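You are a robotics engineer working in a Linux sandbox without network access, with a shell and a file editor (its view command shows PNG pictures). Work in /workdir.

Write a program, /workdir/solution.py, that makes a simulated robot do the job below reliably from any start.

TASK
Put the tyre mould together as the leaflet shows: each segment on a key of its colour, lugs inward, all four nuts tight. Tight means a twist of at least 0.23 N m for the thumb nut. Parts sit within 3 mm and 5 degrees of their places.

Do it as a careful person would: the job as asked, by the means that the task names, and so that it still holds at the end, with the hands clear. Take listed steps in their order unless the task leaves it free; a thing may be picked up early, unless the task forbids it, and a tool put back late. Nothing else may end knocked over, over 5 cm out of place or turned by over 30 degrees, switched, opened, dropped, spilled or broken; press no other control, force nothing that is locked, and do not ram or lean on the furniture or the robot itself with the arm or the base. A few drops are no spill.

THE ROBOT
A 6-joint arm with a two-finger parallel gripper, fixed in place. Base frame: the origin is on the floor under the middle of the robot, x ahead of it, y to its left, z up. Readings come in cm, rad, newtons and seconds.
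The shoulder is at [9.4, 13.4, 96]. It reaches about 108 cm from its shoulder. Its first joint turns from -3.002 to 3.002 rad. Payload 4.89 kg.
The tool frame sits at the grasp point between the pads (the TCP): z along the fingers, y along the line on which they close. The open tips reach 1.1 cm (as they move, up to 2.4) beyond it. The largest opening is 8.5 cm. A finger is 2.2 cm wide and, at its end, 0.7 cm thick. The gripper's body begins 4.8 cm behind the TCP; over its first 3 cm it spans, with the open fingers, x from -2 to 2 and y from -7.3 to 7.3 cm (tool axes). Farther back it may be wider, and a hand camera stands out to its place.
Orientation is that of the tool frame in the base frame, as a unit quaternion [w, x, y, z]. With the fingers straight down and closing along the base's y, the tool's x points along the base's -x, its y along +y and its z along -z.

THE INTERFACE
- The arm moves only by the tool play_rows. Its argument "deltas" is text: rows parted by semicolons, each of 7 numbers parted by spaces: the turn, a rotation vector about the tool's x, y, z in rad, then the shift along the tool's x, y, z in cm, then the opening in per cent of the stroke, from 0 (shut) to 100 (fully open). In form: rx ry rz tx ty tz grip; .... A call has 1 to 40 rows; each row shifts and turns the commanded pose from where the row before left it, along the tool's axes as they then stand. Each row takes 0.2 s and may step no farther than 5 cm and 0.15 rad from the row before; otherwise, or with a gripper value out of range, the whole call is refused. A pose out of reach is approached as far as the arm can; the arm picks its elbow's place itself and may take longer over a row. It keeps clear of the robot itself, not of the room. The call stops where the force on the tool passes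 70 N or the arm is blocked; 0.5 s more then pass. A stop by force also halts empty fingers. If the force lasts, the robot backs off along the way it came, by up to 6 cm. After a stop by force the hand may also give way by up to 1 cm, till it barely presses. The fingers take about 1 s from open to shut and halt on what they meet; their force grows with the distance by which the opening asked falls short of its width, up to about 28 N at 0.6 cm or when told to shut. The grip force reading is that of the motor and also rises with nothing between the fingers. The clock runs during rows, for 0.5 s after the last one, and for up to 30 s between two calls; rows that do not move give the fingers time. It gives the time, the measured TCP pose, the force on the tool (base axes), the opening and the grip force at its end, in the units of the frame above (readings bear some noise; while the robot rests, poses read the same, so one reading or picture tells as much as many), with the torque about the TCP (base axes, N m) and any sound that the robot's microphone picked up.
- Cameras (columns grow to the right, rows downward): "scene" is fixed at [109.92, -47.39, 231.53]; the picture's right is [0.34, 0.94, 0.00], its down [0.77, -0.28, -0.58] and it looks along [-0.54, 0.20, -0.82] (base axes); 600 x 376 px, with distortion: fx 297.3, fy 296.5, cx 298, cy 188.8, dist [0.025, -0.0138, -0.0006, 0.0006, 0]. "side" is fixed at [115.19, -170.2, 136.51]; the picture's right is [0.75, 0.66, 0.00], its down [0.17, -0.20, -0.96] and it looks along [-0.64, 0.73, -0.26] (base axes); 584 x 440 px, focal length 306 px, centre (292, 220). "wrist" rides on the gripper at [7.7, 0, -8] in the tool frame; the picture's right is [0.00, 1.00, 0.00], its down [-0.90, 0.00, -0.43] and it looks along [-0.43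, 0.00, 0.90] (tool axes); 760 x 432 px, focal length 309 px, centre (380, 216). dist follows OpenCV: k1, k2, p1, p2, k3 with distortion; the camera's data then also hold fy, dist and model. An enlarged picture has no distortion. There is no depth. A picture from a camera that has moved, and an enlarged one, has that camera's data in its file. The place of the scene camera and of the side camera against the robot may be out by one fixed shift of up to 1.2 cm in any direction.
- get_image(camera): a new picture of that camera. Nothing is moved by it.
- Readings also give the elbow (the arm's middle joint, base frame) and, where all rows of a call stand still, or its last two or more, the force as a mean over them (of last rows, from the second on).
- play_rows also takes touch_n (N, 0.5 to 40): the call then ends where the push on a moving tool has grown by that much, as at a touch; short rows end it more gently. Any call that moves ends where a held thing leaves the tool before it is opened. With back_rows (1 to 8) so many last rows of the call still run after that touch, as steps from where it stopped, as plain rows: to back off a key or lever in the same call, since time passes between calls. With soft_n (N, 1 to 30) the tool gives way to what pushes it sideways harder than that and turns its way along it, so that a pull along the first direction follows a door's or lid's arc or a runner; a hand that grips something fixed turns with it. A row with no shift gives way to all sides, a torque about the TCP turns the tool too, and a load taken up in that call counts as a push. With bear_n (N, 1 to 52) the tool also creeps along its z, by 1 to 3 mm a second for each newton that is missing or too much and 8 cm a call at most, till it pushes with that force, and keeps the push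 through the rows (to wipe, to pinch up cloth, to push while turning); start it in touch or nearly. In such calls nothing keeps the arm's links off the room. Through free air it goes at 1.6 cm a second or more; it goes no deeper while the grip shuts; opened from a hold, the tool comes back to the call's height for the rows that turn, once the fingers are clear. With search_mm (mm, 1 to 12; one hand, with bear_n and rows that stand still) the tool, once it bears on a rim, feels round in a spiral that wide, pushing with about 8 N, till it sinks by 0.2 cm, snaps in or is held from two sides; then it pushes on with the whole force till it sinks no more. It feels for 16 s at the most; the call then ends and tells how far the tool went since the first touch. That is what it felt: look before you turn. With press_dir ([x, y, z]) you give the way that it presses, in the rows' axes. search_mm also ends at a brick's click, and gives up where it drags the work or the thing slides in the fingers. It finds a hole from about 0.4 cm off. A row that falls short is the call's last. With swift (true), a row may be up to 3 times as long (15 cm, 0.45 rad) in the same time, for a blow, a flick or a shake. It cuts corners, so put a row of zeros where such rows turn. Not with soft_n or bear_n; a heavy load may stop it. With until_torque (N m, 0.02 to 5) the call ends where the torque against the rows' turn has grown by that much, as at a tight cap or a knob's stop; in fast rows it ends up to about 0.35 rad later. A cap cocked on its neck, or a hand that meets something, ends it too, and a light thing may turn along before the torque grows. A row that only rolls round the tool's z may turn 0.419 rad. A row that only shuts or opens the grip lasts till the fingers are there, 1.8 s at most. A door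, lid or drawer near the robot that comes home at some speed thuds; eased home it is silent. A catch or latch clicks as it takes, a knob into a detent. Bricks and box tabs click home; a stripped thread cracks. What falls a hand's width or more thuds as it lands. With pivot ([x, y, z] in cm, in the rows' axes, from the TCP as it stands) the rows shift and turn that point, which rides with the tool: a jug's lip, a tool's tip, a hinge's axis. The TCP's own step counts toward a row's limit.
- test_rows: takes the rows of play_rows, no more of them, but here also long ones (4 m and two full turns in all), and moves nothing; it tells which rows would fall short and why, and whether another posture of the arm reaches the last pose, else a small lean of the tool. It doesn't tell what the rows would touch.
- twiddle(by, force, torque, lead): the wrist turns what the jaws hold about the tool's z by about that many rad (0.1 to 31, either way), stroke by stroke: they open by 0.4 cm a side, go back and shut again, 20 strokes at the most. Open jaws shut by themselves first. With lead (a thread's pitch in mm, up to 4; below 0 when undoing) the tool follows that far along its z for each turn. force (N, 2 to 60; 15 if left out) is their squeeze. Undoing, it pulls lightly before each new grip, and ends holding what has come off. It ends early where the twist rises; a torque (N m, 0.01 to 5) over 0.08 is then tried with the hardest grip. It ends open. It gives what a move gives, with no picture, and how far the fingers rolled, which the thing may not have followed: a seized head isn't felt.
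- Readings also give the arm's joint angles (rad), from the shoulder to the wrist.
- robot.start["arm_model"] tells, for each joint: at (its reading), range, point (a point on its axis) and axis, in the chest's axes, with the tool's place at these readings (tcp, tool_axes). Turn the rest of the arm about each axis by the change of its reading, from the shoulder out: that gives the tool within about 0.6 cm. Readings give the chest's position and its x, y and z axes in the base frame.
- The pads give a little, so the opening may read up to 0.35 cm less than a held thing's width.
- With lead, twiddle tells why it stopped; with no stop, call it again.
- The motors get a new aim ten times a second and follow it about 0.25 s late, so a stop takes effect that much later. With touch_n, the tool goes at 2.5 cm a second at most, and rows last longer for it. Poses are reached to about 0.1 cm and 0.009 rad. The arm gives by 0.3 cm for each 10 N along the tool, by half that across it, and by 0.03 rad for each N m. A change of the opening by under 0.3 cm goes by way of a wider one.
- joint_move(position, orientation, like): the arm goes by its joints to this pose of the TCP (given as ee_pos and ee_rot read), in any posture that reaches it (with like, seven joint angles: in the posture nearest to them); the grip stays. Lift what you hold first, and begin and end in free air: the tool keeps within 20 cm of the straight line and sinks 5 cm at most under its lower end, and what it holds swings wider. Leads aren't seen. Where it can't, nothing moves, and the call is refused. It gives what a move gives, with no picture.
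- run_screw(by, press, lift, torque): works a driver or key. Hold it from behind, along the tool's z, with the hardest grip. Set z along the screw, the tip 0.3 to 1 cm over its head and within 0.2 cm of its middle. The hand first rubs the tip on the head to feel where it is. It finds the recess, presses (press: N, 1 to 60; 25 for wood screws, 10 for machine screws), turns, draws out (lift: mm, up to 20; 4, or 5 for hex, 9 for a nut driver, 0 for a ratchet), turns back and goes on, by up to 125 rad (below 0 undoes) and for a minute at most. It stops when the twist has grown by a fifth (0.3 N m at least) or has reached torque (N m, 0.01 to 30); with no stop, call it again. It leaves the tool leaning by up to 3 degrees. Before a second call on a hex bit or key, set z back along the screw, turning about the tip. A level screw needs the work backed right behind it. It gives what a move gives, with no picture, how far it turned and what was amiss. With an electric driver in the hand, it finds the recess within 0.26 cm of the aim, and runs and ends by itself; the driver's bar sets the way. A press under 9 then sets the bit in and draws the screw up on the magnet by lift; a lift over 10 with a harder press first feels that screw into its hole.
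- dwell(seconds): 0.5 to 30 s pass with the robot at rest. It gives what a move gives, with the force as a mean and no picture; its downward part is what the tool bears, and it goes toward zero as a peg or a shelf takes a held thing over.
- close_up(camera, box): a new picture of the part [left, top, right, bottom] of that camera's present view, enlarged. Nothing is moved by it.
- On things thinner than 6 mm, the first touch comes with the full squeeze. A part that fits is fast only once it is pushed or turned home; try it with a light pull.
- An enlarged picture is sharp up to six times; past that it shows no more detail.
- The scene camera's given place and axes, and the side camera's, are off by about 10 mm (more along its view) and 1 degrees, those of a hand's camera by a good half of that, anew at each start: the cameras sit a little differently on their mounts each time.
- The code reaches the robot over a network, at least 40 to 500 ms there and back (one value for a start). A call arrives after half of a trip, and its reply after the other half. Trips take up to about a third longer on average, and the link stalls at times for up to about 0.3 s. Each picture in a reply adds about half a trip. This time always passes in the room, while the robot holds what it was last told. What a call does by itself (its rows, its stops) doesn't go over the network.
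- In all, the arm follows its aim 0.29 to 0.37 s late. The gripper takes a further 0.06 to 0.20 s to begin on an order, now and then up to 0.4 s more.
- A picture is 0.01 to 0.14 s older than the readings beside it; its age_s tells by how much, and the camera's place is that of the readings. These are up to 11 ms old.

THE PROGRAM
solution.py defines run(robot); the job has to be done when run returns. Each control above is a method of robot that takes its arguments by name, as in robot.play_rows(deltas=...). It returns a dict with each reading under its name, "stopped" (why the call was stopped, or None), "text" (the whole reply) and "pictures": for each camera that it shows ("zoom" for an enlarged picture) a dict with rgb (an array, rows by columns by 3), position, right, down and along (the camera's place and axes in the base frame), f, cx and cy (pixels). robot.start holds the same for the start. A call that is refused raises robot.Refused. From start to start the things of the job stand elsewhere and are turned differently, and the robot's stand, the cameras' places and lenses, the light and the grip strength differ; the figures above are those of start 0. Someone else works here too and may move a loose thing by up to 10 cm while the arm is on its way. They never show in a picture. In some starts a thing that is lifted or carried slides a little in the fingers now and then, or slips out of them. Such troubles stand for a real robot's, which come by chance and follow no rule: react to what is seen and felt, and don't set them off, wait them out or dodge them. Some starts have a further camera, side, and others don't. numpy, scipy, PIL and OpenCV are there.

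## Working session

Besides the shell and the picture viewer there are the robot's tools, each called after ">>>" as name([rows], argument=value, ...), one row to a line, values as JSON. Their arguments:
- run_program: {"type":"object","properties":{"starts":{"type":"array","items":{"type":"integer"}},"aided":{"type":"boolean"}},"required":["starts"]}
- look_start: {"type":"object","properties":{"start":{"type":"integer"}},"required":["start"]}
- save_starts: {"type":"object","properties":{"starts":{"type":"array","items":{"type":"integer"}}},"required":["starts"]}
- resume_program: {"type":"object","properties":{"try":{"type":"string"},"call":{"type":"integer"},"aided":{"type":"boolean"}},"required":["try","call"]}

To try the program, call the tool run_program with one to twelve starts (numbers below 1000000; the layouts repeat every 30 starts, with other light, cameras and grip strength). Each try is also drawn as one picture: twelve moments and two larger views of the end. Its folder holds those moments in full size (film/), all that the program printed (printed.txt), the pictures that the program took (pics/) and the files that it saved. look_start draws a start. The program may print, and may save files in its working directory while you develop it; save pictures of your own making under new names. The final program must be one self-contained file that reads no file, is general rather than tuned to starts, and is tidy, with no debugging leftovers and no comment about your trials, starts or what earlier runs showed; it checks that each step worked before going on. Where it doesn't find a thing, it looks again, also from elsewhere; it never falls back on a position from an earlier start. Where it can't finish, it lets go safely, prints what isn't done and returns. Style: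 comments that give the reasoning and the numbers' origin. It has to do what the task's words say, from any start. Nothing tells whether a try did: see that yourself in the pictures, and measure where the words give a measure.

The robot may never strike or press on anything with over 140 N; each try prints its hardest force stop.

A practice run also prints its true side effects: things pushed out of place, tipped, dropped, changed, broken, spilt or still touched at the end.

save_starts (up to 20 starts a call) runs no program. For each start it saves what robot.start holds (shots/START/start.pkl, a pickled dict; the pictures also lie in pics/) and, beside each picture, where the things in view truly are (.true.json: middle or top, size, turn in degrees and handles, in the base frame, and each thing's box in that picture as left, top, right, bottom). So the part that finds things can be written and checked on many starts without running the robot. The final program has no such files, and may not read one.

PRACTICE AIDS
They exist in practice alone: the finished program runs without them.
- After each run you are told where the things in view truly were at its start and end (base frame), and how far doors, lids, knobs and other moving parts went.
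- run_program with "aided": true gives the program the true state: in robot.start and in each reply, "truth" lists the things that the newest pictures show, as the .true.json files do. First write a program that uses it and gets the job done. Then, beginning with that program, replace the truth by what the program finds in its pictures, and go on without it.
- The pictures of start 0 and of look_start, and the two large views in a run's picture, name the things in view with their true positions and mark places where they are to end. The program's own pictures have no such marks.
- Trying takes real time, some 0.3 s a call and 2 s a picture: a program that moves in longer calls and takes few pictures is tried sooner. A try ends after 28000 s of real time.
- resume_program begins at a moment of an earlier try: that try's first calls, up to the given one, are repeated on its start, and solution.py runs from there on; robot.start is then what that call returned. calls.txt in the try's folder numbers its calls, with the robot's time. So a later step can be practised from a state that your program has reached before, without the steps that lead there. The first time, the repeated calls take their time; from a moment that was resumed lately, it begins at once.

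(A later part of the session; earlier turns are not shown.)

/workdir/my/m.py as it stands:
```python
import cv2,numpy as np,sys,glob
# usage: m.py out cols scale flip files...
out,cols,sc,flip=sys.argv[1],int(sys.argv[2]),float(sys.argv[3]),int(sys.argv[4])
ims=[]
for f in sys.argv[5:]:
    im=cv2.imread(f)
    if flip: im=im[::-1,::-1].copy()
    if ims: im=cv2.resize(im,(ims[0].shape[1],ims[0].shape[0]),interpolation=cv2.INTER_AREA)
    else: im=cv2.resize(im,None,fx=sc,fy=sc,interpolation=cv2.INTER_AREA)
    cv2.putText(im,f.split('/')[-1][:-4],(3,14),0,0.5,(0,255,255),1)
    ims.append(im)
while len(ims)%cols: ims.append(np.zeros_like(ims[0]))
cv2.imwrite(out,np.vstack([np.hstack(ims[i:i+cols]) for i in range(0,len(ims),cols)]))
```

```bash
cd /workdir; ls runs/010_start0/pics/*.png | tail -22 | xargs -n1 basename | tr '\n' ' '; python3 my/m.py my/a.png 3 0.6 0 $(ls runs/010_start0/pics/*_zoom.png | tail -12); grep -h -i -A12 "nut" shots/*/pics/*.true.json shots/*/*.true.json 2>/dev/null | head -40
```

```text
288_zoom.png 298_wrist.png 299_zoom.png 310_zoom.png 321_wrist.png 322_zoom.png 331_zoom.png 333_zoom.png 344_zoom.png 354_wrist.png 355_zoom.png 365_zoom.png 374_wrist.png 375_zoom.png 385_zoom.png 395_zoom.png 402_wrist.png 403_zoom.png 413_zoom.png 415_zoom.png 423_wrist.png 424_zoom.png {"time_s": 0.0, "things": [{"name": "keyed bed", "centre": [47.2, 33.2, 78.4], "size": [22.0, 22.0, 8.8], "yaw": -43.0, "tilt": 0, "foot_top_z": [74.0, 82.8], "box": [448, 189, 495, 218]}, {"name": "lower sidewall plate", "centre": [74.2, 11.6, 75.9], "size": [12.9, 12.9, 2.2], "yaw": -45.0, "tilt": 0, "foot_top_z": [74.8, 77.0], "box": [484, 236, 510, 254]}, {"name": "bead core", "centre": [7.6, 46.0, 75.9], "size": [5.4, 5.4, 2.2], "yaw": 61.0, "tilt": 0, "foot_top_z":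 [74.8, 77.0], "box": [425, 169, 433, 175]}, {"name": "closing ring", "centre": [74.2, 11.6, 76.0], "size": [20.1, 20.1, 2.4], "yaw": -45.0, "tilt": 0, "foot_top_z": [74.8, 77.2], "box": [477, 230, 518, 259]}, {"name": "upper sidewall plate", "centre": [25.0, 65.2, 76.7], "size": [18.5, 18.5, 2.6], "yaw": 41.0, "tilt": 0, "foot_top_z": [75.4, 78.0], "box": [450, 165, 481, 182]}, {"name": "coarse tread segment", "centre": [3.0, 66.8, 76.2], "size": [6.7, 3.1, 4.4], "yaw": -11.0, "tilt": 0, "foot_top_z": [74.0, 78.4], "box": [435, 155, 444, 164]}, {"name": "fine tread segment", "centre": [56.2, 5.3, 77.0], "size": [6.7, 3.2, 4.4], "yaw": 0.0, "tilt": 0, "foot_top_z": [74.8, 79.2], "box": [456, 224, 468, 236]}, {"name": "coarse tread segment", "centre": [18.2, 40.7, 77.0], "size": [6.7, 3.1, 4.4], "yaw": -115.0, "tilt": 0, "foot_top_z": [74.8, 79.2], "box": [434, 176, 443, 184]}, {"name": "fine tread segment", "centre": [68.4, -2.2, 77.0], "size": [6.7, 3.2, 4.4], "yaw": -45.0, "tilt": 0, "foot_top_z": [74.8, 79.2], "box": [471, 241, 480, 255]}, {"name": "coarse tread segment", "centre": [34.1, 49.5, 77.0], "size": [6.7, 3.1, 4.4], "yaw": 27.0, "tilt": 0, "foot_top_z": [74.8, 79.2], "box": [460, 181, 472, 190]}, {"name": "fine tread segment", "centre": [80.3, -6.2, 76.2], "size": [6.7, 3.2, 4.4], "yaw": -131.0, "tilt": 0, "foot_top_z": [74.0, 78.4], "box": [486, 261, 501, 271]}, {"name": "coarse tread segment", "centre": [31.2, 39.3, 77.0], "size": [6.7, 3.1, 4.4], "yaw": 53.0, "tilt": 2, "foot_top_z": [74.8, 79.3], "box": [448, 185, 459, 192]}, {"name": "fine tread segment", "centre": [65.7, -11.6, 77.0], "size": [6.7, 3.2, 4.4], "yaw": -85.0, "tilt": 0, "foot_top_z": [74.8, 79.2], "box": [456, 247, 467, 260]}, {"name": "distance bush", "centre": [46.5, 55.7, 76.2], "size":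 [1.8, 1.8, 4.4], "yaw": 50.0, "tilt": 0, "foot_top_z": [74.0, 78.4], "box": [485, 187, 490, 194]}, {"name": "distance bush", "centre": [35.2, 23.5, 76.2], "size": [1.8, 1.8, 4.4], "yaw": 30.0, "tilt": 0, "foot_top_z": [74.0, 78.4], "box": [444, 198, 449, 206]}, {"name": "thumb nut", "centre": [44.8, 9.0, 75.8], "size": [2.8, 2.8, 2.0], "yaw": 96.0, "tilt": 0, "foot_top_z": [74.8, 76.8]}]}
--
{"time_s": 0.0, "things": [{"name": "keyed bed", "centre": [47.2, 33.2, 78.4], "size": [22.0, 22.0, 8.8], "yaw": -43.0, "tilt": 0, "foot_top_z": [74.0, 82.8], "box": [403, 218, 456, 248]}, {"name": "lower sidewall plate", "centre": [74.2, 11.6, 75.9], "size": [12.9, 12.9, 2.2], "yaw": -45.0, "tilt": 0, "foot_top_z": [74.8, 77.0], "box": [438, 261, 470, 276]}, {"name": "bead core", "centre": [7.6, 46.0, 75.9], "size": [5.4, 5.4, 2.2], "yaw": 61.0, "tilt": 0, "foot_top_z": [74.8, 77.0], "box": [382, 209, 390, 214]}, {"name": "closing ring", "centre": [74.2, 11.6, 76.0], "size": [20.1, 20.1, 2.4], "yaw": -45.0, "tilt": 0, "foot_top_z": [74.8, 77.2], "box": [429, 254, 480, 282]}, {"name": "upper sidewall plate", "centre": [25.0, 65.2, 76.7], "size": [18.5, 18.5, 2.6], "yaw": 41.0, "tilt": 0, "foot_top_z": [75.4, 78.0], "box": [410, 207, 444, 220]}, {"name": "coarse tread segment", "centre": [3.0, 66.8, 76.2], "size": [6.7, 3.1, 4.4], "yaw": -11.0, "tilt": 0, "foot_top_z": [74.0, 78.4], "box": [396, 199, 405, 208]}, {"name": "fine tread segment", "centre": [56.2, 5.3, 77.0], "size": [6.7, 3.2, 4.4], "yaw": 0.0, "tilt": 0, "foot_top_z": [74.8, 79.2], "box": [405, 247, 419, 260]}, {"name": "coarse tread segment", "centre": [18.2, 40.7, 77.0], "size": [6.7, 3.1, 4.4], "yaw": -115.0, "tilt": 0, "foot_top_z": [74.8, 79.2], "box": [389, 212, 400, 220]}, {"name": "fine tread segment", "centre":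 [68.4, -2.2, 77.0], "size": [6.7, 3.2, 4.4], "yaw": -45.0, "tilt": 0, "foot_top_z": [74.8, 79.2], "box": [419, 261, 429, 277]}, {"name": "coarse tread segment", "centre": [34.1, 49.5, 77.0], "size": [6.7, 3.1, 4.4], "yaw": 27.0, "tilt": 0, "foot_top_z": [74.8, 79.2], "box": [419, 216, 431, 225]}, {"name": "fine tread segment", "centre": [80.3, -6.2, 76.2], "size": [6.7, 3.2, 4.4], "yaw": -131.0, "tilt": 0, "foot_top_z": [74.0, 78.4], "box": [436, 279, 455, 293]}, {"name": "coarse tread segment", "centre": [31.2, 39.3, 77.0], "size": [6.7, 3.1, 4.4], "yaw": 53.0, "tilt": 2, "foot_top_z": [74.8, 79.3], "box": [404, 218, 416, 227]}, {"name": "fine tread segment", "centre": [65.7, -11.6, 77.0], "size": [6.7, 3.2, 4.4], "yaw": -85.0, "tilt": 0, "foot_top_z": [74.8, 79.2], "box": [399, 266, 412, 281]}, {"name": "distance bush", "centre": [46.5, 55.7, 76.2], "size": [1.8, 1.8, 4.4], "yaw": 50.0, "tilt": 0, "foot_top_z": [74.0, 78.4]}, {"name": "distance bush", "centre": [35.2, 23.5, 76.2], "size": [1.8, 1.8, 4.4], "yaw": 30.0, "tilt": 0, "foot_top_z": [74.0, 78.4]}, {"name": "thumb nut", "centre": [44.8, 9.0, 75.8], "size": [2.8, 2.8, 2.0], "yaw": 96.0, "tilt": 0, "foot_top_z": [74.8, 76.8]}]}
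--
{"time_s": 0.0, "things": [{"name": "keyed bed", "centre": [47.2, 33.2, 78.4], "size": [22.0, 22.0, 8.8], "yaw": -43.0, "tilt": 0, "foot_top_z": [74.0, 82.8], "box": [299, 0, 580, 225]}, {"name": "lower sidewall plate", "centre": [74.2, 11.6, 75.9], "size": [12.9, 12.9, 2.2], "yaw": -45.0, "tilt": 0, "foot_top_z": [74.8, 77.0], "box": [230, 252, 318, 324]}, {"name": "bead core", "centre": [7.6, 46.0, 75.9], "size": [5.4, 5.4, 2.2], "yaw": 61.0, "tilt": 0, "foot_top_z": [74.8, 77.0]}, {"name": "closing ring", "centre": [74.2, 11.6, 76.0], "size": [20.1, 20.1, 2.4], "yaw": -45.0, "tilt": 0, "foot_top_z": [74.8, 77.2], "box": [198, 230, 342, 349]}, {"name": "upper sidewall plate", "centre": [25.0, 65.2, 76.7], "size": [18.5, 18.5, 2.6], "yaw": 41.0, "tilt": 0, "foot_top_z": [75.4, 78.0]}, {"name": "coarse tread segment", "centre": [3.0, 66.8, 76.2], "size": [6.7, 3.1, 4.4], "yaw": -11.0, "tilt": 0, "foot_top_z": [74.0, 78.4]}, {"name": "fine tread segment", "centre": [56.2, 5.3, 77.0], "size": [6.7, 3.2, 4.4], "yaw": 0.0, "tilt": 0, "foot_top_z": [74.8, 79.2], "box": [170, 146, 221, 210]}, {"name": "coarse tread segment", "centre": [18.2, 40.7, 77.0], "size": [6.7, 3.1, 4.4], "yaw": -115.0, "tilt": 0, "foot_top_z": [74.8, 79.2]}, {"name": "fine tread segment", "centre": [68.4, -2.2, 77.0], "size": [6.7, 3.2, 4.4], "yaw": -45.0, "tilt": 0, "foot_top_z": [74.8, 79.2], "box": [135, 238, 192, 289]}, {"name": "coarse tread segment", "centre": [34.1, 49.5, 77.0], "size": [6.7, 3.1, 4.4], "yaw": 27.0, "tilt": 0, "foot_top_z": [74.8, 79.2]}, {"name": "fine tread segment", "centre": [80.3, -6.2, 76.2], "size": [6.7, 3.2, 4.4], "yaw": -131.0, "tilt": 0, "foot_top_z": [74.0, 78.4], "box": [129, 302, 188, 348]}, {"name": "coarse tread segment", "centre": [31.2, 39.3, 77.0], "size":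 [6.7, 3.1, 4.4], "yaw": 53.0, "tilt": 2, "foot_top_z": [74.8, 79.3]}, {"name": "fine tread segment", "centre": [65.7, -11.6, 77.0], "size": [6.7, 3.2, 4.4], "yaw": -85.0, "tilt": 0, "foot_top_z": [74.8, 79.2], "box": [46, 228, 125, 263]}, {"name": "distance bush", "centre": [46.5, 55.7, 76.2], "size": [1.8, 1.8, 4.4], "yaw": 50.0, "tilt": 0, "foot_top_z": [74.0, 78.4], "box": [621, 89, 669, 110]}, {"name": "distance bush", "centre": [35.2, 23.5, 76.2], "size": [1.8, 1.8, 4.4], "yaw": 30.0, "tilt": 0, "foot_top_z": [74.0, 78.4]}, {"name": "thumb nut", "centre": [44.8, 9.0, 75.8], "size": [2.8, 2.8, 2.0], "yaw": 96.0, "tilt": 0, "foot_top_z": [74.8, 76.8], "box": [196, 58, 228, 88]}]}
--
{"time_s": 0.0, "things": [{"name": "keyed bed", "centre": [49.2, 48.1, 78.4], "size": [22.0, 22.0, 8.8], "yaw": -43.0, "tilt": 0, "foot_top_z": [74.0, 82.8], "box": [408, 199, 448, 237]}, {"name": "lower sidewall plate", "centre": [78.7, 29.8, 75.9], "size": [12.9, 12.9, 2.2], "yaw": -46.0, "tilt": 0, "foot_top_z": [74.8, 77.0], "box": [429, 261, 455, 285]}, {"name": "bead core", "centre": [8.6, 82.2, 75.1], "size": [5.4, 5.4, 2.2], "yaw": -122.0, "tilt": 0, "foot_top_z": [74.0, 76.2], "box": [419, 149, 428, 157]}, {"name": "closing ring", "centre": [78.7, 29.8, 76.0], "size": [20.1, 20.1, 2.4], "yaw": -46.0, "tilt": 0, "foot_top_z": [74.8, 77.2], "box": [422, 253, 464, 292]}, {"name": "upper sidewall plate", "centre": [30.7, 84.8, 76.6], "size": [18.5, 18.5, 2.6], "yaw": 161.0, "tilt": 4, "foot_top_z": [74.6, 78.6], "box": [432, 161, 470, 185]}, {"name": "coarse tread segment", "centre": [12.7, 68.1, 77.0], "size": [6.7, 3.1, 4.4], "yaw": 44.0, "tilt": 0, "foot_top_z": [74.8, 79.2], "box": [407, 158, 419, 166]}, {"name": "fine tread segment", "centre": [53.6, 27.3, 77.0], "size": [6.7,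 3.2, 4.4], "yaw": -42.0, "tilt": 0, "foot_top_z": [74.8, 79.2], "box": [404, 229, 411, 242]}, {"name": "coarse tread segment", "centre": [39.9, 70.3, 77.0], "size": [6.7, 3.1, 4.4], "yaw": -107.0, "tilt": 0, "foot_top_z": [74.8, 79.2], "box": [439, 185, 452, 194]}, {"name": "fine tread segment", "centre": [72.7, 16.2, 77.0], "size": [6.7, 3.2, 4.4], "yaw": -46.0, "tilt": 0, "foot_top_z": [74.8, 79.2], "box": [411, 266, 419, 281]}, {"name": "coarse tread segment", "centre": [23.1, 67.7, 77.0], "size": [6.7, 3.1, 4.4], "yaw": -110.0, "tilt": 0, "foot_top_z": [74.8, 79.2], "box": [418, 170, 430, 177]}, {"name": "fine tread segment", "centre": [59.1, 15.5, 76.8], "size": [6.7, 3.2, 4.4], "yaw": -160.0, "tilt": 11, "foot_top_z": [73.9, 79.7], "box": [390, 247, 402, 259]}, {"name": "coarse tread segment", "centre": [13.5, 59.4, 76.8], "size": [6.7, 3.1, 4.4], "yaw": -151.0, "tilt": 11, "foot_top_z": [74.0, 79.7], "box": [398, 164, 409, 173]}, {"name": "fine tread segment", "centre": [70.4, 9.3, 77.0], "size": [6.7, 3.2, 4.4], "yaw": 119.0, "tilt": 0, "foot_top_z": [74.8, 79.2], "box": [397, 268, 407, 282]}, {"name": "distance bush", "centre": [63.4, 56.1, 76.2], "size": [1.8, 1.8, 4.4], "yaw": -174.0, "tilt": 0, "foot_top_z": [74.0, 78.4], "box": [454, 225, 461, 231]}, {"name": "thumb nut", "centre": [68.7, 44.2, 75.8], "size": [2.8, 2.8, 2.0], "yaw": -55.0, "tilt": 0, "foot_top_z": [74.8, 76.8], "box": [446, 242, 452, 247]}, {"name": "thumb nut", "centre": [69.9, 50.7, 75.0], "size": [2.8, 2.8, 2.0], "yaw": 143.0, "tilt": 0, "foot_top_z": [74.0, 76.0], "box": [456, 239, 461, 244]}]}
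--
{"time_s": 0.0, "things": [{"name": "keyed bed", "centre": [49.2, 48.1, 78.4], "size": [22.0, 22.0, 8.8], "yaw": -43.0, "tilt": 0, "foot_top_z": [74.0, 82.8], "box": [401, 224, 452, 245]}, {"name": "lower sidewall plate", "centre": [78.7, 29.8, 75.9], "size": [12.9, 12.9, 2.2], "yaw": -46.0, "tilt": 0, "foot_top_z": [74.8, 77.0], "box": [454, 250, 484, 257]}, {"name": "bead core", "centre": [8.6, 82.2, 75.1], "size": [5.4, 5.4, 2.2], "yaw": -122.0, "tilt": 0, "foot_top_z": [74.0, 76.2]}, {"name": "closing ring", "centre": [78.7, 29.8, 76.0], "size": [20.1, 20.1, 2.4], "yaw": -46.0, "tilt": 0, "foot_top_z": [74.8, 77.2], "box": [447, 246, 493, 262]}, {"name": "upper sidewall plate", "centre": [30.7, 84.8, 76.6], "size": [18.5, 18.5, 2.6], "yaw": 161.0, "tilt": 4, "foot_top_z": [74.6, 78.6], "box": [404, 222, 438, 228]}, {"name": "coarse tread segment", "centre": [12.7, 68.1, 77.0], "size": [6.7, 3.1, 4.4], "yaw": 44.0, "tilt": 0, "foot_top_z": [74.8, 79.2], "box": [382, 220, 391, 226]}, {"name": "fine tread segment", "centre": [53.6, 27.3, 77.0], "size": [6.7, 3.2, 4.4], "yaw": -42.0, "tilt": 0, "foot_top_z": [74.8, 79.2], "box": [413, 238, 422, 245]}, {"name": "coarse tread segment", "centre": [39.9, 70.3, 77.0], "size": [6.7, 3.1, 4.4], "yaw": -107.0, "tilt": 0, "foot_top_z": [74.8, 79.2], "box": [420, 224, 429, 232]}, {"name": "fine tread segment", "centre": [72.7, 16.2, 77.0], "size": [6.7, 3.2, 4.4], "yaw": -46.0, "tilt": 0, "foot_top_z": [74.8, 79.2], "box": [441, 249, 452, 261]}, {"name": "coarse tread segment", "centre": [23.1, 67.7, 77.0], "size": [6.7, 3.1, 4.4], "yaw": -110.0, "tilt": 0, "foot_top_z": [74.8, 79.2], "box": [396, 222, 404, 229]}, {"name": "fine tread segment", "centre": [59.1, 15.5, 76.8], "size": [6.7, 3.2, 4.4], "yaw": -160.0, "tilt": 11, "foot_top_z":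 [73.9, 79.7], "box": [411, 245, 426, 255]}, {"name": "coarse tread segment", "centre": [13.5, 59.4, 76.8], "size": [6.7, 3.1, 4.4], "yaw": -151.0, "tilt": 11, "foot_top_z": [74.0, 79.7], "box": [377, 221, 387, 229]}, {"name": "fine tread segment", "centre": [70.4, 9.3, 77.0], "size": [6.7, 3.2, 4.4], "yaw": 119.0, "tilt": 0, "foot_top_z": [74.8, 79.2], "box": [432, 250, 441, 263]}, {"name": "distance bush", "centre": [63.4, 56.1, 76.2], "size": [1.8, 1.8, 4.4], "yaw": -174.0, "tilt": 0, "foot_top_z": [74.0, 78.4]}, {"name": "thumb nut", "centre": [68.7, 44.2, 75.8], "size": [2.8, 2.8, 2.0], "yaw": -55.0, "tilt": 0, "foot_top_z": [74.8, 76.8]}, {"name": "thumb nut", "centre": [69.9, 50.7, 75.0], "size": [2.8, 2.8, 2.0], "yaw": 143.0, "tilt": 0, "foot_top_z": [74.0, 76.0]}]}
--
{"time_s": 0.0, "things": [{"name": "keyed bed", "centre": [49.2, 48.1, 78.4], "size": [22.0, 22.0, 8.8], "yaw": -43.0, "tilt": 0, "foot_top_z": [74.0, 82.8], "box": [622, 0, 760, 194]}, {"name": "lower sidewall plate", "centre": [78.7, 29.8, 75.9], "size": [12.9, 12.9, 2.2], "yaw": -46.0, "tilt": 0, "foot_top_z": [74.8, 77.0], "box": [506, 240, 591, 307]}, {"name": "bead core", "centre": [8.6, 82.2, 75.1], "size": [5.4, 5.4, 2.2], "yaw": -122.0, "tilt": 0, "foot_top_z": [74.0, 76.2]}, {"name": "closing ring", "centre": [78.7, 29.8, 76.0], "size": [20.1, 20.1, 2.4], "yaw": -46.0, "tilt": 0, "foot_top_z": [74.8, 77.2], "box": [482, 219, 623, 328]}, {"name": "upper sidewall plate", "centre": [30.7, 84.8, 76.6], "size": [18.5, 18.5, 2.6], "yaw": 161.0, "tilt": 4, "foot_top_z": [74.6, 78.6]}, {"name": "coarse tread segment", "centre": [12.7, 68.1, 77.0], "size": [6.7, 3.1, 4.4], "yaw": 44.0, "tilt": 0, "foot_top_z": [74.8, 79.2]}, {"name": "fine tread segment", "centre": [53.6, 27.3, 77.0], "size": [6.7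, 3.2, 4.4], "yaw": -42.0, "tilt": 0, "foot_top_z": [74.8, 79.2], "box": [548, 86, 623, 142]}, {"name": "coarse tread segment", "centre": [39.9, 70.3, 77.0], "size": [6.7, 3.1, 4.4], "yaw": -107.0, "tilt": 0, "foot_top_z": [74.8, 79.2]}, {"name": "fine tread segment", "centre": [72.7, 16.2, 77.0], "size": [6.7, 3.2, 4.4], "yaw": -46.0, "tilt": 0, "foot_top_z": [74.8, 79.2], "box": [446, 228, 495, 276]}, {"name": "coarse tread segment", "centre": [23.1, 67.7, 77.0], "size": [6.7, 3.1, 4.4], "yaw": -110.0, "tilt": 0, "foot_top_z": [74.8, 79.2]}, {"name": "fine tread segment", "centre": [59.1, 15.5, 76.8], "size": [6.7, 3.2, 4.4], "yaw": -160.0, "tilt": 11, "foot_top_z": [73.9, 79.7], "box": [457, 134, 494, 188]}, {"name": "coarse tread segment", "centre": [13.5, 59.4, 76.8], "size": [6.7, 3.1, 4.4], "yaw": -151.0, "tilt": 11, "foot_top_z": [74.0, 79.7]}, {"name": "fine tread segment", "centre": [70.4, 9.3, 77.0], "size": [6.7, 3.2, 4.4], "yaw": 119.0, "tilt": 0, "foot_top_z": [74.8, 79.2], "box": [396, 215, 443, 260]}, {"name": "distance bush", "centre": [63.4, 56.1, 76.2], "size": [1.8, 1.8, 4.4], "yaw": -174.0, "tilt": 0, "foot_top_z": [74.0, 78.4], "box": [750, 177, 760, 189]}, {"name": "thumb nut", "centre": [68.7, 44.2, 75.8], "size": [2.8, 2.8, 2.0], "yaw": -55.0, "tilt": 0, "foot_top_z": [74.8, 76.8], "box": [655, 212, 683, 233]}, {"name": "thumb nut", "centre": [69.9, 50.7, 75.0], "size": [2.8, 2.8, 2.0], "yaw": 143.0, "tilt": 0, "foot_top_z": [74.0, 76.0], "box": [693, 217, 721, 237]}]}
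< truncated lines 12-19 >
...8.4, 49.6, 76.7], "size": [6.7, 3.1, 4.4], "yaw": -94.0, "tilt": 12, "foot_top_z": [73.8, 79.6], "box": [399, 166, 406, 175]}, {"name": "fine tread segment", "centre": [58.6, 7.6, 77.0], "size": [6.7, 3.2, 4.4], "yaw": -42.0, "tilt": 0, "foot_top_z": [74.8, 79.2], "box": [431, 233, 440, 246]}, {"name": "coarse tread segment", "centre": [3.6, 68.9, 76.2], "size": [6.7, 3.1, 4.4], "yaw": -171.0, "tilt": 0, "foot_top_z": [74.0, 78.4], "box": [406, 154, 416, 162]}, {"name": "fine tread segment", "centre": [51.3, 5.6, 76.2], "size": [6.7, 3.2, 4.4], "yaw": 135.0, "tilt": 0, "foot_top_z": [74.0, 78.4], "box": [418, 228, 426, 241]}, {"name": "distance bush", "centre": [58.0, 48.3, 76.2], "size": [1.8, 1.8, 4.4], "yaw": 37.0, "tilt": 0, "foot_top_z": [74.0, 78.4], "box": [464, 204, 470, 210]}, {"name": "thumb nut", "centre": [61.2, 28.5, 75.8], "size": [2.8, 2.8, 2.0], "yaw": 137.0, "tilt": 0, "foot_top_z": [74.8, 76.8]}, {"name": "thumb nut", "centre": [62.5, 11.0, 75.8], "size": [2.8, 2.8, 2.0], "yaw": -10.0, "tilt": 0, "foot_top_z": [74.8, 76.8], "box": [441, 238, 447, 243]}]}
--
{"time_s": 0.0, "things": [{"name": "keyed bed", "centre": [46.0, 38.9, 78.4], "size": [22.0, 22.0, 8.8], "yaw": -45.0, "tilt": 0, "foot_top_z": [74.0, 82.8], "box": [405, 222, 457, 249]}, {"name": "lower sidewall plate", "centre": [75.0, 19.9, 75.9], "size": [12.9, 12.9, 2.2], "yaw": -42.0, "tilt": 0, "foot_top_z": [74.8, 77.0], "box": [451, 259, 483, 270]}, {"name": "bead core", "centre": [22.5, 36.4, 75.6], "size": [5.4, 5.4, 2.2], "yaw": 74.0, "tilt": 14, "foot_top_z": [73.7, 77.6], "box": [387, 226, 396, 232]}, {"name": "closing ring", "centre": [75.0, 19.9, 76.0], "size": [20.1, 20.1, 2.4], "yaw": -42.0, "tilt": 0, "foot_top_z": [74.8, 77.2], "box": [443, 253, 493,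 276]}, {"name": "upper sidewall plate", "centre": [25.7, 68.1, 76.7], "size": [18.5, 18.5, 2.6], "yaw": -45.0, "tilt": 0, "foot_top_z": [75.4, 78.0], "box": [407, 217, 437, 226]}, {"name": "coarse tread segment", "centre": [11.4, 62.0, 77.0], "size": [6.7, 3.1, 4.4], "yaw": -45.0, "tilt": 0, "foot_top_z": [74.8, 79.2], "box": [398, 212, 403, 221]}, {"name": "fine tread segment", "centre": [51.9, 23.1, 77.0], "size": [6.7, 3.2, 4.4], "yaw": 64.0, "tilt": 0, "foot_top_z": [74.8, 79.2], "box": [417, 241, 431, 251]}, {"name": "coarse tread segment", "centre": [39.7, 62.5, 77.1], "size": [6.7, 3.1, 4.4], "yaw": -10.0, "tilt": 2, "foot_top_z": [74.8, 79.3], "box": [435, 221, 447, 231]}, {"name": "fine tread segment", "centre": [68.9, 1.2, 77.0], "size": [6.7, 3.2, 4.4], "yaw": 8.0, "tilt": 0, "foot_top_z": [74.8, 79.2], "box": [426, 260, 443, 275]}, {"name": "coarse tread segment", "centre": [8.4, 49.6, 76.7], "size": [6.7, 3.1, 4.4], "yaw": -94.0, "tilt": 12, "foot_top_z": [73.8, 79.6], "box": [381, 215, 390, 224]}, {"name": "fine tread segment", "centre": [58.6, 7.6, 77.0], "size": [6.7, 3.2, 4.4], "yaw": -42.0, "tilt": 0, "foot_top_z": [74.8, 79.2], "box": [415, 250, 425, 264]}, {"name": "coarse tread segment", "centre": [3.6, 68.9, 76.2], "size": [6.7, 3.1, 4.4], "yaw": -171.0, "tilt": 0, "foot_top_z": [74.0, 78.4], "box": [391, 210, 401, 217]}, {"name": "fine tread segment", "centre": [51.3, 5.6, 76.2], "size": [6.7, 3.2, 4.4], "yaw": 135.0, "tilt": 0, "foot_top_z": [74.0, 78.4], "box": [400, 248, 408, 261]}, {"name": "distance bush", "centre": [58.0, 48.3, 76.2], "size": [1.8, 1.8, 4.4], "yaw": 37.0, "tilt": 0, "foot_top_z": [74.0, 78.4], "box": [457, 236, 462, 244]}, {"name": "thumb nut", "centre": [61.2, 28.5, 75.8], "size": [2.8, 2.8, 2.0], "yaw": 137.0, "tilt": 0, "foot_top_z":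 [74.8, 76.8]}, {"name": "thumb nut", "centre": [62.5, 11.0, 75.8], "size": [2.8, 2.8, 2.0], "yaw": -10.0, "tilt": 0, "foot_top_z": [74.8, 76.8]}]}
--
{"time_s": 0.0, "things": [{"name": "keyed bed", "centre": [46.0, 38.9, 78.4], "size": [22.0, 22.0, 8.8], "yaw": -45.0, "tilt": 0, "foot_top_z": [74.0, 82.8], "box": [428, 0, 693, 135]}, {"name": "lower sidewall plate", "centre": [75.0, 19.9, 75.9], "size": [12.9, 12.9, 2.2], "yaw": -42.0, "tilt": 0, "foot_top_z": [74.8, 77.0], "box": [352, 181, 434, 256]}, {"name": "bead core", "centre": [22.5, 36.4, 75.6], "size": [5.4, 5.4, 2.2], "yaw": 74.0, "tilt": 14, "foot_top_z": [73.7, 77.6]}, {"name": "closing ring", "centre": [75.0, 19.9, 76.0], "size": [20.1, 20.1, 2.4], "yaw": -42.0, "tilt": 0, "foot_top_z": [74.8, 77.2], "box": [328, 158, 459, 279]}, {"name": "upper sidewall plate", "centre": [25.7, 68.1, 76.7], "size": [18.5, 18.5, 2.6], "yaw": -45.0, "tilt": 0, "foot_top_z": [75.4, 78.0]}, {"name": "coarse tread segment", "centre": [11.4, 62.0, 77.0], "size": [6.7, 3.1, 4.4], "yaw": -45.0, "tilt": 0, "foot_top_z": [74.8, 79.2]}, {"name": "fine tread segment", "centre": [51.9, 23.1, 77.0], "size": [6.7, 3.2, 4.4], "yaw": 64.0, "tilt": 0, "foot_top_z": [74.8, 79.2], "box": [401, 34, 455, 79]}, {"name": "coarse tread segment", "centre": [39.7, 62.5, 77.1], "size": [6.7, 3.1, 4.4], "yaw": -10.0, "tilt": 2, "foot_top_z": [74.8, 79.3]}, {"name": "fine tread segment", "centre": [68.9, 1.2, 77.0], "size": [6.7, 3.2, 4.4], "yaw": 8.0, "tilt": 0, "foot_top_z": [74.8, 79.2], "box": [246, 161, 283, 214]}, {"name": "coarse tread segment", "centre": [8.4, 49.6, 76.7], "size": [6.7, 3.1, 4.4], "yaw": -94.0, "tilt": 12, "foot_top_z": [73.8, 79.6]}, {"name": "fine tread segment", "centre": [58.6, 7.6, 77.0], "size": [6.7, 3.2, 4.4], "yaw":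 -42.0, "tilt": 0, "foot_top_z": [74.8, 79.2], "box": [280, 92, 327, 141]}, {"name": "coarse tread segment", "centre": [3.6, 68.9, 76.2], "size": [6.7, 3.1, 4.4], "yaw": -171.0, "tilt": 0, "foot_top_z": [74.0, 78.4]}, {"name": "fine tread segment", "centre": [51.3, 5.6, 76.2], "size": [6.7, 3.2, 4.4], "yaw": 135.0, "tilt": 0, "foot_top_z": [74.0, 78.4], "box": [254, 20, 306, 75]}, {"name": "distance bush", "centre": [58.0, 48.3, 76.2], "size": [1.8, 1.8, 4.4], "yaw": 37.0, "tilt": 0, "foot_top_z": [74.0, 78.4], "box": [594, 101, 630, 120]}, {"name": "thumb nut", "centre": [61.2, 28.5, 75.8], "size": [2.8, 2.8, 2.0], "yaw": 137.0, "tilt": 0, "foot_top_z": [74.8, 76.8], "box": [448, 123, 470, 145]}, {"name": "thumb nut", "centre": [62.5, 11.0, 75.8], "size": [2.8, 2.8, 2.0], "yaw": -10.0, "tilt": 0, "foot_top_z": [74.8, 76.8], "box": [321, 132, 342, 154]}]}
--
{"time_s": 0.0, "things": [{"name": "keyed bed", "centre": [50.0, 28.4, 78.4], "size": [22.0, 22.0, 8.8], "yaw": -45.0, "tilt": 0, "foot_top_z": [74.0, 82.8], "box": [427, 183, 470, 216]}, {"name": "lower sidewall plate", "centre": [77.8, 8.1, 75.9], "size": [12.9, 12.9, 2.2], "yaw": -45.0, "tilt": 0, "foot_top_z": [74.8, 77.0], "box": [459, 238, 483, 258]}, {"name": "bead core", "centre": [25.8, 26.7, 75.7], "size": [5.4, 5.4, 2.2], "yaw": 176.0, "tilt": 17, "foot_top_z": [73.6, 77.9], "box": [412, 177, 420, 185]}, {"name": "closing ring", "centre": [77.8, 8.1, 76.0], "size": [20.1, 20.1, 2.4], "yaw": -45.0, "tilt": 0, "foot_top_z": [74.8, 77.2], "box": [452, 230, 492, 264]}, {"name": "upper sidewall plate", "centre": [29.2, 57.5, 76.7], "size": [18.5, 18.5, 2.6], "yaw": -45.0, "tilt": 0, "foot_top_z": [75.4, 78.0], "box": [430, 153, 461, 174]}, {"name": "coarse tread segment", "centre": [14.9, 51.4, 77.0], "size":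 [6.7, 3.1, 4.4], "yaw": -45.0, "tilt": 0, "foot_top_z": [74.8, 79.2], "box": [421, 150, 427, 161]}, {"name": "fine tread segment", "centre": [65.4, -14.4, 76.7], "size": [6.7, 3.2, 4.4], "yaw": -91.0, "tilt": 12, "foot_top_z": [73.8, 79.6], "box": [426, 248, 436, 260]}, {"name": "coarse tread segment", "centre": [21.6, 44.7, 77.0], "size": [6.7, 3.1, 4.4], "yaw": -45.0, "tilt": 0, "foot_top_z": [74.8, 79.2], "box": [423, 159, 430, 170]}, {"name": "fine tread segment", "centre": [64.2, 0.7, 77.0], "size": [6.7, 3.2, 4.4], "yaw": 119.0, "tilt": 0, "foot_top_z": [74.8, 79.2], "box": [440, 230, 448, 243]}, {"name": "coarse tread segment", "centre": [17.2, 37.6, 77.0], "size": [6.7, 3.1, 4.4], "yaw": 131.0, "tilt": 0, "foot_top_z": [74.8, 79.2], "box": [412, 160, 418, 170]}, {"name": "fine tread segment", "centre": [51.6, 2.9, 77.0], "size": [6.7, 3.2, 4.4], "yaw": 140.0, "tilt": 0, "foot_top_z": [74.8, 79.2], "box": [424, 215, 433, 228]}, {"name": "coarse tread segment", "centre": [2.1, 60.8, 76.2], "size": [6.7, 3.1, 4.4], "yaw": 135.0, "tilt": 0, "foot_top_z": [74.0, 78.4], "box": [414, 137, 420, 147]}, {"name": "fine tread segment", "centre": [79.4, -12.3, 76.2], "size": [6.7, 3.2, 4.4], "yaw": -140.0, "tilt": 0, "foot_top_z": [74.0, 78.4], "box": [448, 265, 463, 274]}, {"name": "distance bush", "centre": [43.1, 61.8, 76.2], "size": [1.8, 1.8, 4.4], "yaw": -143.0, "tilt": 0, "foot_top_z": [74.0, 78.4]}, {"name": "distance bush", "centre": [49.9, 55.7, 74.8], "size": [1.8, 1.8, 4.4], "yaw": 129.0, "tilt": 90, "foot_top_z": [73.7, 76.0], "box": [466, 180, 474, 183]}, {"name": "thumb nut", "centre": [46.2, 11.1, 75.0], "size": [2.8, 2.8, 2.0], "yaw": -5.0, "tilt": 0, "foot_top_z": [74.0, 76.0]}]}
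--
{"time_s": 0.0, "things": [{"name": "keyed bed", "centre": [50.0, 28.4, 78.4], "size": [22.0, 22.0, 8.8], "yaw": -45.0, "tilt": 0, "foot_top_z": [74.0, 82.8], "box": [99, 218, 142, 249]}, {"name": "lower sidewall plate", "centre": [77.8, 8.1, 75.9], "size": [12.9, 12.9, 2.2], "yaw": -45.0, "tilt": 0, "foot_top_z": [74.8, 77.0], "box": [110, 210, 130, 218]}, {"name": "bead core", "centre": [25.8, 26.7, 75.7], "size": [5.4, 5.4, 2.2], "yaw": 176.0, "tilt": 17, "foot_top_z": [73.6, 77.9], "box": [147, 240, 157, 247]}, {"name": "closing ring", "centre": [77.8, 8.1, 76.0], "size": [20.1, 20.1, 2.4], "yaw": -45.0, "tilt": 0, "foot_top_z": [74.8, 77.2], "box": [103, 206, 135, 221]}, {"name": "upper sidewall plate", "centre": [29.2, 57.5, 76.7], "size": [18.5, 18.5, 2.6], "yaw": -45.0, "tilt": 0, "foot_top_z": [75.4, 78.0], "box": [78, 257, 123, 283]}, {"name": "coarse tread segment", "centre": [14.9, 51.4, 77.0], "size": [6.7, 3.1, 4.4], "yaw": -45.0, "tilt": 0, "foot_top_z": [74.8, 79.2], "box": [125, 262, 133, 275]}, {"name": "fine tread segment", "centre": [65.4, -14.4, 76.7], "size": [6.7, 3.2, 4.4], "yaw": -91.0, "tilt": 12, "foot_top_z": [73.8, 79.6], "box": [152, 200, 161, 208]}, {"name": "coarse tread segment", "centre": [21.6, 44.7, 77.0], "size": [6.7, 3.1, 4.4], "yaw": -45.0, "tilt": 0, "foot_top_z": [74.8, 79.2], "box": [127, 252, 135, 264]}, {"name": "fine tread segment", "centre": [64.2, 0.7, 77.0], "size": [6.7, 3.2, 4.4], "yaw": 119.0, "tilt": 0, "foot_top_z": [74.8, 79.2], "box": [138, 207, 145, 217]}, {"name": "coarse tread segment", "centre": [17.2, 37.6, 77.0], "size": [6.7, 3.1, 4.4], "yaw": 131.0, "tilt": 0, "foot_top_z": [74.8, 79.2], "box": [144, 248, 151, 260]}, {"name": "fine tread segment", "centre": [51.6, 2.9, 77.0], "size": [6.7, 3.2, 4.4], "yaw":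 140.0, "tilt": 0, "foot_top_z": [74.8, 79.2], "box": [149, 212, 155, 222]}, {"name": "coarse tread segment", "centre": [2.1, 60.8, 76.2], "size": [6.7, 3.1, 4.4], "yaw": 135.0, "tilt": 0, "foot_top_z": [74.0, 78.4], "box": [127, 279, 136, 294]}, {"name": "fine tread segment", "centre": [79.4, -12.3, 76.2], "size": [6.7, 3.2, 4.4], "yaw": -140.0, "tilt": 0, "foot_top_z": [74.0, 78.4], "box": [137, 199, 147, 206]}, {"name": "distance bush", "centre": [43.1, 61.8, 76.2], "size": [1.8, 1.8, 4.4], "yaw": -143.0, "tilt": 0, "foot_top_z": [74.0, 78.4], "box": [74, 261, 80, 270]}, {"name": "distance bush", "centre": [49.9, 55.7, 74.8], "size": [1.8, 1.8, 4.4], "yaw": 129.0, "tilt": 90, "foot_top_z": [73.7, 76.0], "box": [76, 257, 86, 261]}, {"name": "thumb nut", "centre": [46.2, 11.1, 75.0], "size": [2.8, 2.8, 2.0], "yaw": -5.0, "tilt": 0, "foot_top_z": [74.0, 76.0]}]}
--
{"time_s": 0.0, "things": [{"name": "keyed bed", "centre": [50.0, 28.4, 78.4], "size": [22.0, 22.0, 8.8], "yaw": -45.0, "tilt": 0, "foot_top_z": [74.0, 82.8], "box": [268, 0, 552, 180]}, {"name": "lower sidewall plate", "centre": [77.8, 8.1, 75.9], "size": [12.9, 12.9, 2.2], "yaw": -45.0, "tilt": 0, "foot_top_z": [74.8, 77.0], "box": [217, 216, 307, 292]}, {"name": "bead core", "centre": [25.8, 26.7, 75.7], "size": [5.4, 5.4, 2.2], "yaw": 176.0, "tilt": 17, "foot_top_z": [73.6, 77.9]}, {"name": "closing ring", "centre": [77.8, 8.1, 76.0], "size": [20.1, 20.1, 2.4], "yaw": -45.0, "tilt": 0, "foot_top_z": [74.8, 77.2], "box": [185, 192, 331, 317]}, {"name": "upper sidewall plate", "centre": [29.2, 57.5, 76.7], "size": [18.5, 18.5, 2.6], "yaw": -45.0, "tilt": 0, "foot_top_z": [75.4, 78.0]}, {"name": "coarse tread segment", "centre": [14.9, 51.4, 77.0], "size": [6.7, 3.1, 4.4], "yaw": -45.0, "tilt": 0, "foot_top_z":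 [74.8, 79.2]}, {"name": "fine tread segment", "centre": [65.4, -14.4, 76.7], "size": [6.7, 3.2, 4.4], "yaw": -91.0, "tilt": 12, "foot_top_z": [73.8, 79.6], "box": [21, 165, 106, 195]}, {"name": "coarse tread segment", "centre": [21.6, 44.7, 77.0], "size": [6.7, 3.1, 4.4], "yaw": -45.0, "tilt": 0, "foot_top_z": [74.8, 79.2]}, {"name": "fine tread segment", "centre": [64.2, 0.7, 77.0], "size": [6.7, 3.2, 4.4], "yaw": 119.0, "tilt": 0, "foot_top_z": [74.8, 79.2], "box": [145, 148, 212, 195]}, {"name": "coarse tread segment", "centre": [17.2, 37.6, 77.0], "size": [6.7, 3.1, 4.4], "yaw": 131.0, "tilt": 0, "foot_top_z": [74.8, 79.2]}, {"name": "fine tread segment", "centre": [51.6, 2.9, 77.0], "size": [6.7, 3.2, 4.4], "yaw": 140.0, "tilt": 0, "foot_top_z": [74.8, 79.2], "box": [136, 20, 202, 86]}, {"name": "coarse tread segment", "centre": [2.1, 60.8, 76.2], "size": [6.7, 3.1, 4.4], "yaw": 135.0, "tilt": 0, "foot_top_z": [74.0, 78.4]}, {"name": "fine tread segment", "centre": [79.4, -12.3, 76.2], "size": [6.7, 3.2, 4.4], "yaw": -140.0, "tilt": 0, "foot_top_z": [74.0, 78.4], "box": [87, 246, 152, 295]}, {"name": "distance bush", "centre": [43.1, 61.8, 76.2], "size": [1.8, 1.8, 4.4], "yaw": -143.0, "tilt": 0, "foot_top_z": [74.0, 78.4]}, {"name": "distance bush", "centre": [49.9, 55.7, 74.8], "size": [1.8, 1.8, 4.4], "yaw": 129.0, "tilt": 90, "foot_top_z": [73.7, 76.0], "box": [637, 23, 670, 69]}, {"name": "thumb nut", "centre": [46.2, 11.1, 75.0], "size": [2.8, 2.8, 2.0], "yaw": -5.0, "tilt": 0, "foot_top_z": [74.0, 76.0], "box": [229, 0, 260, 16]}]}
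```

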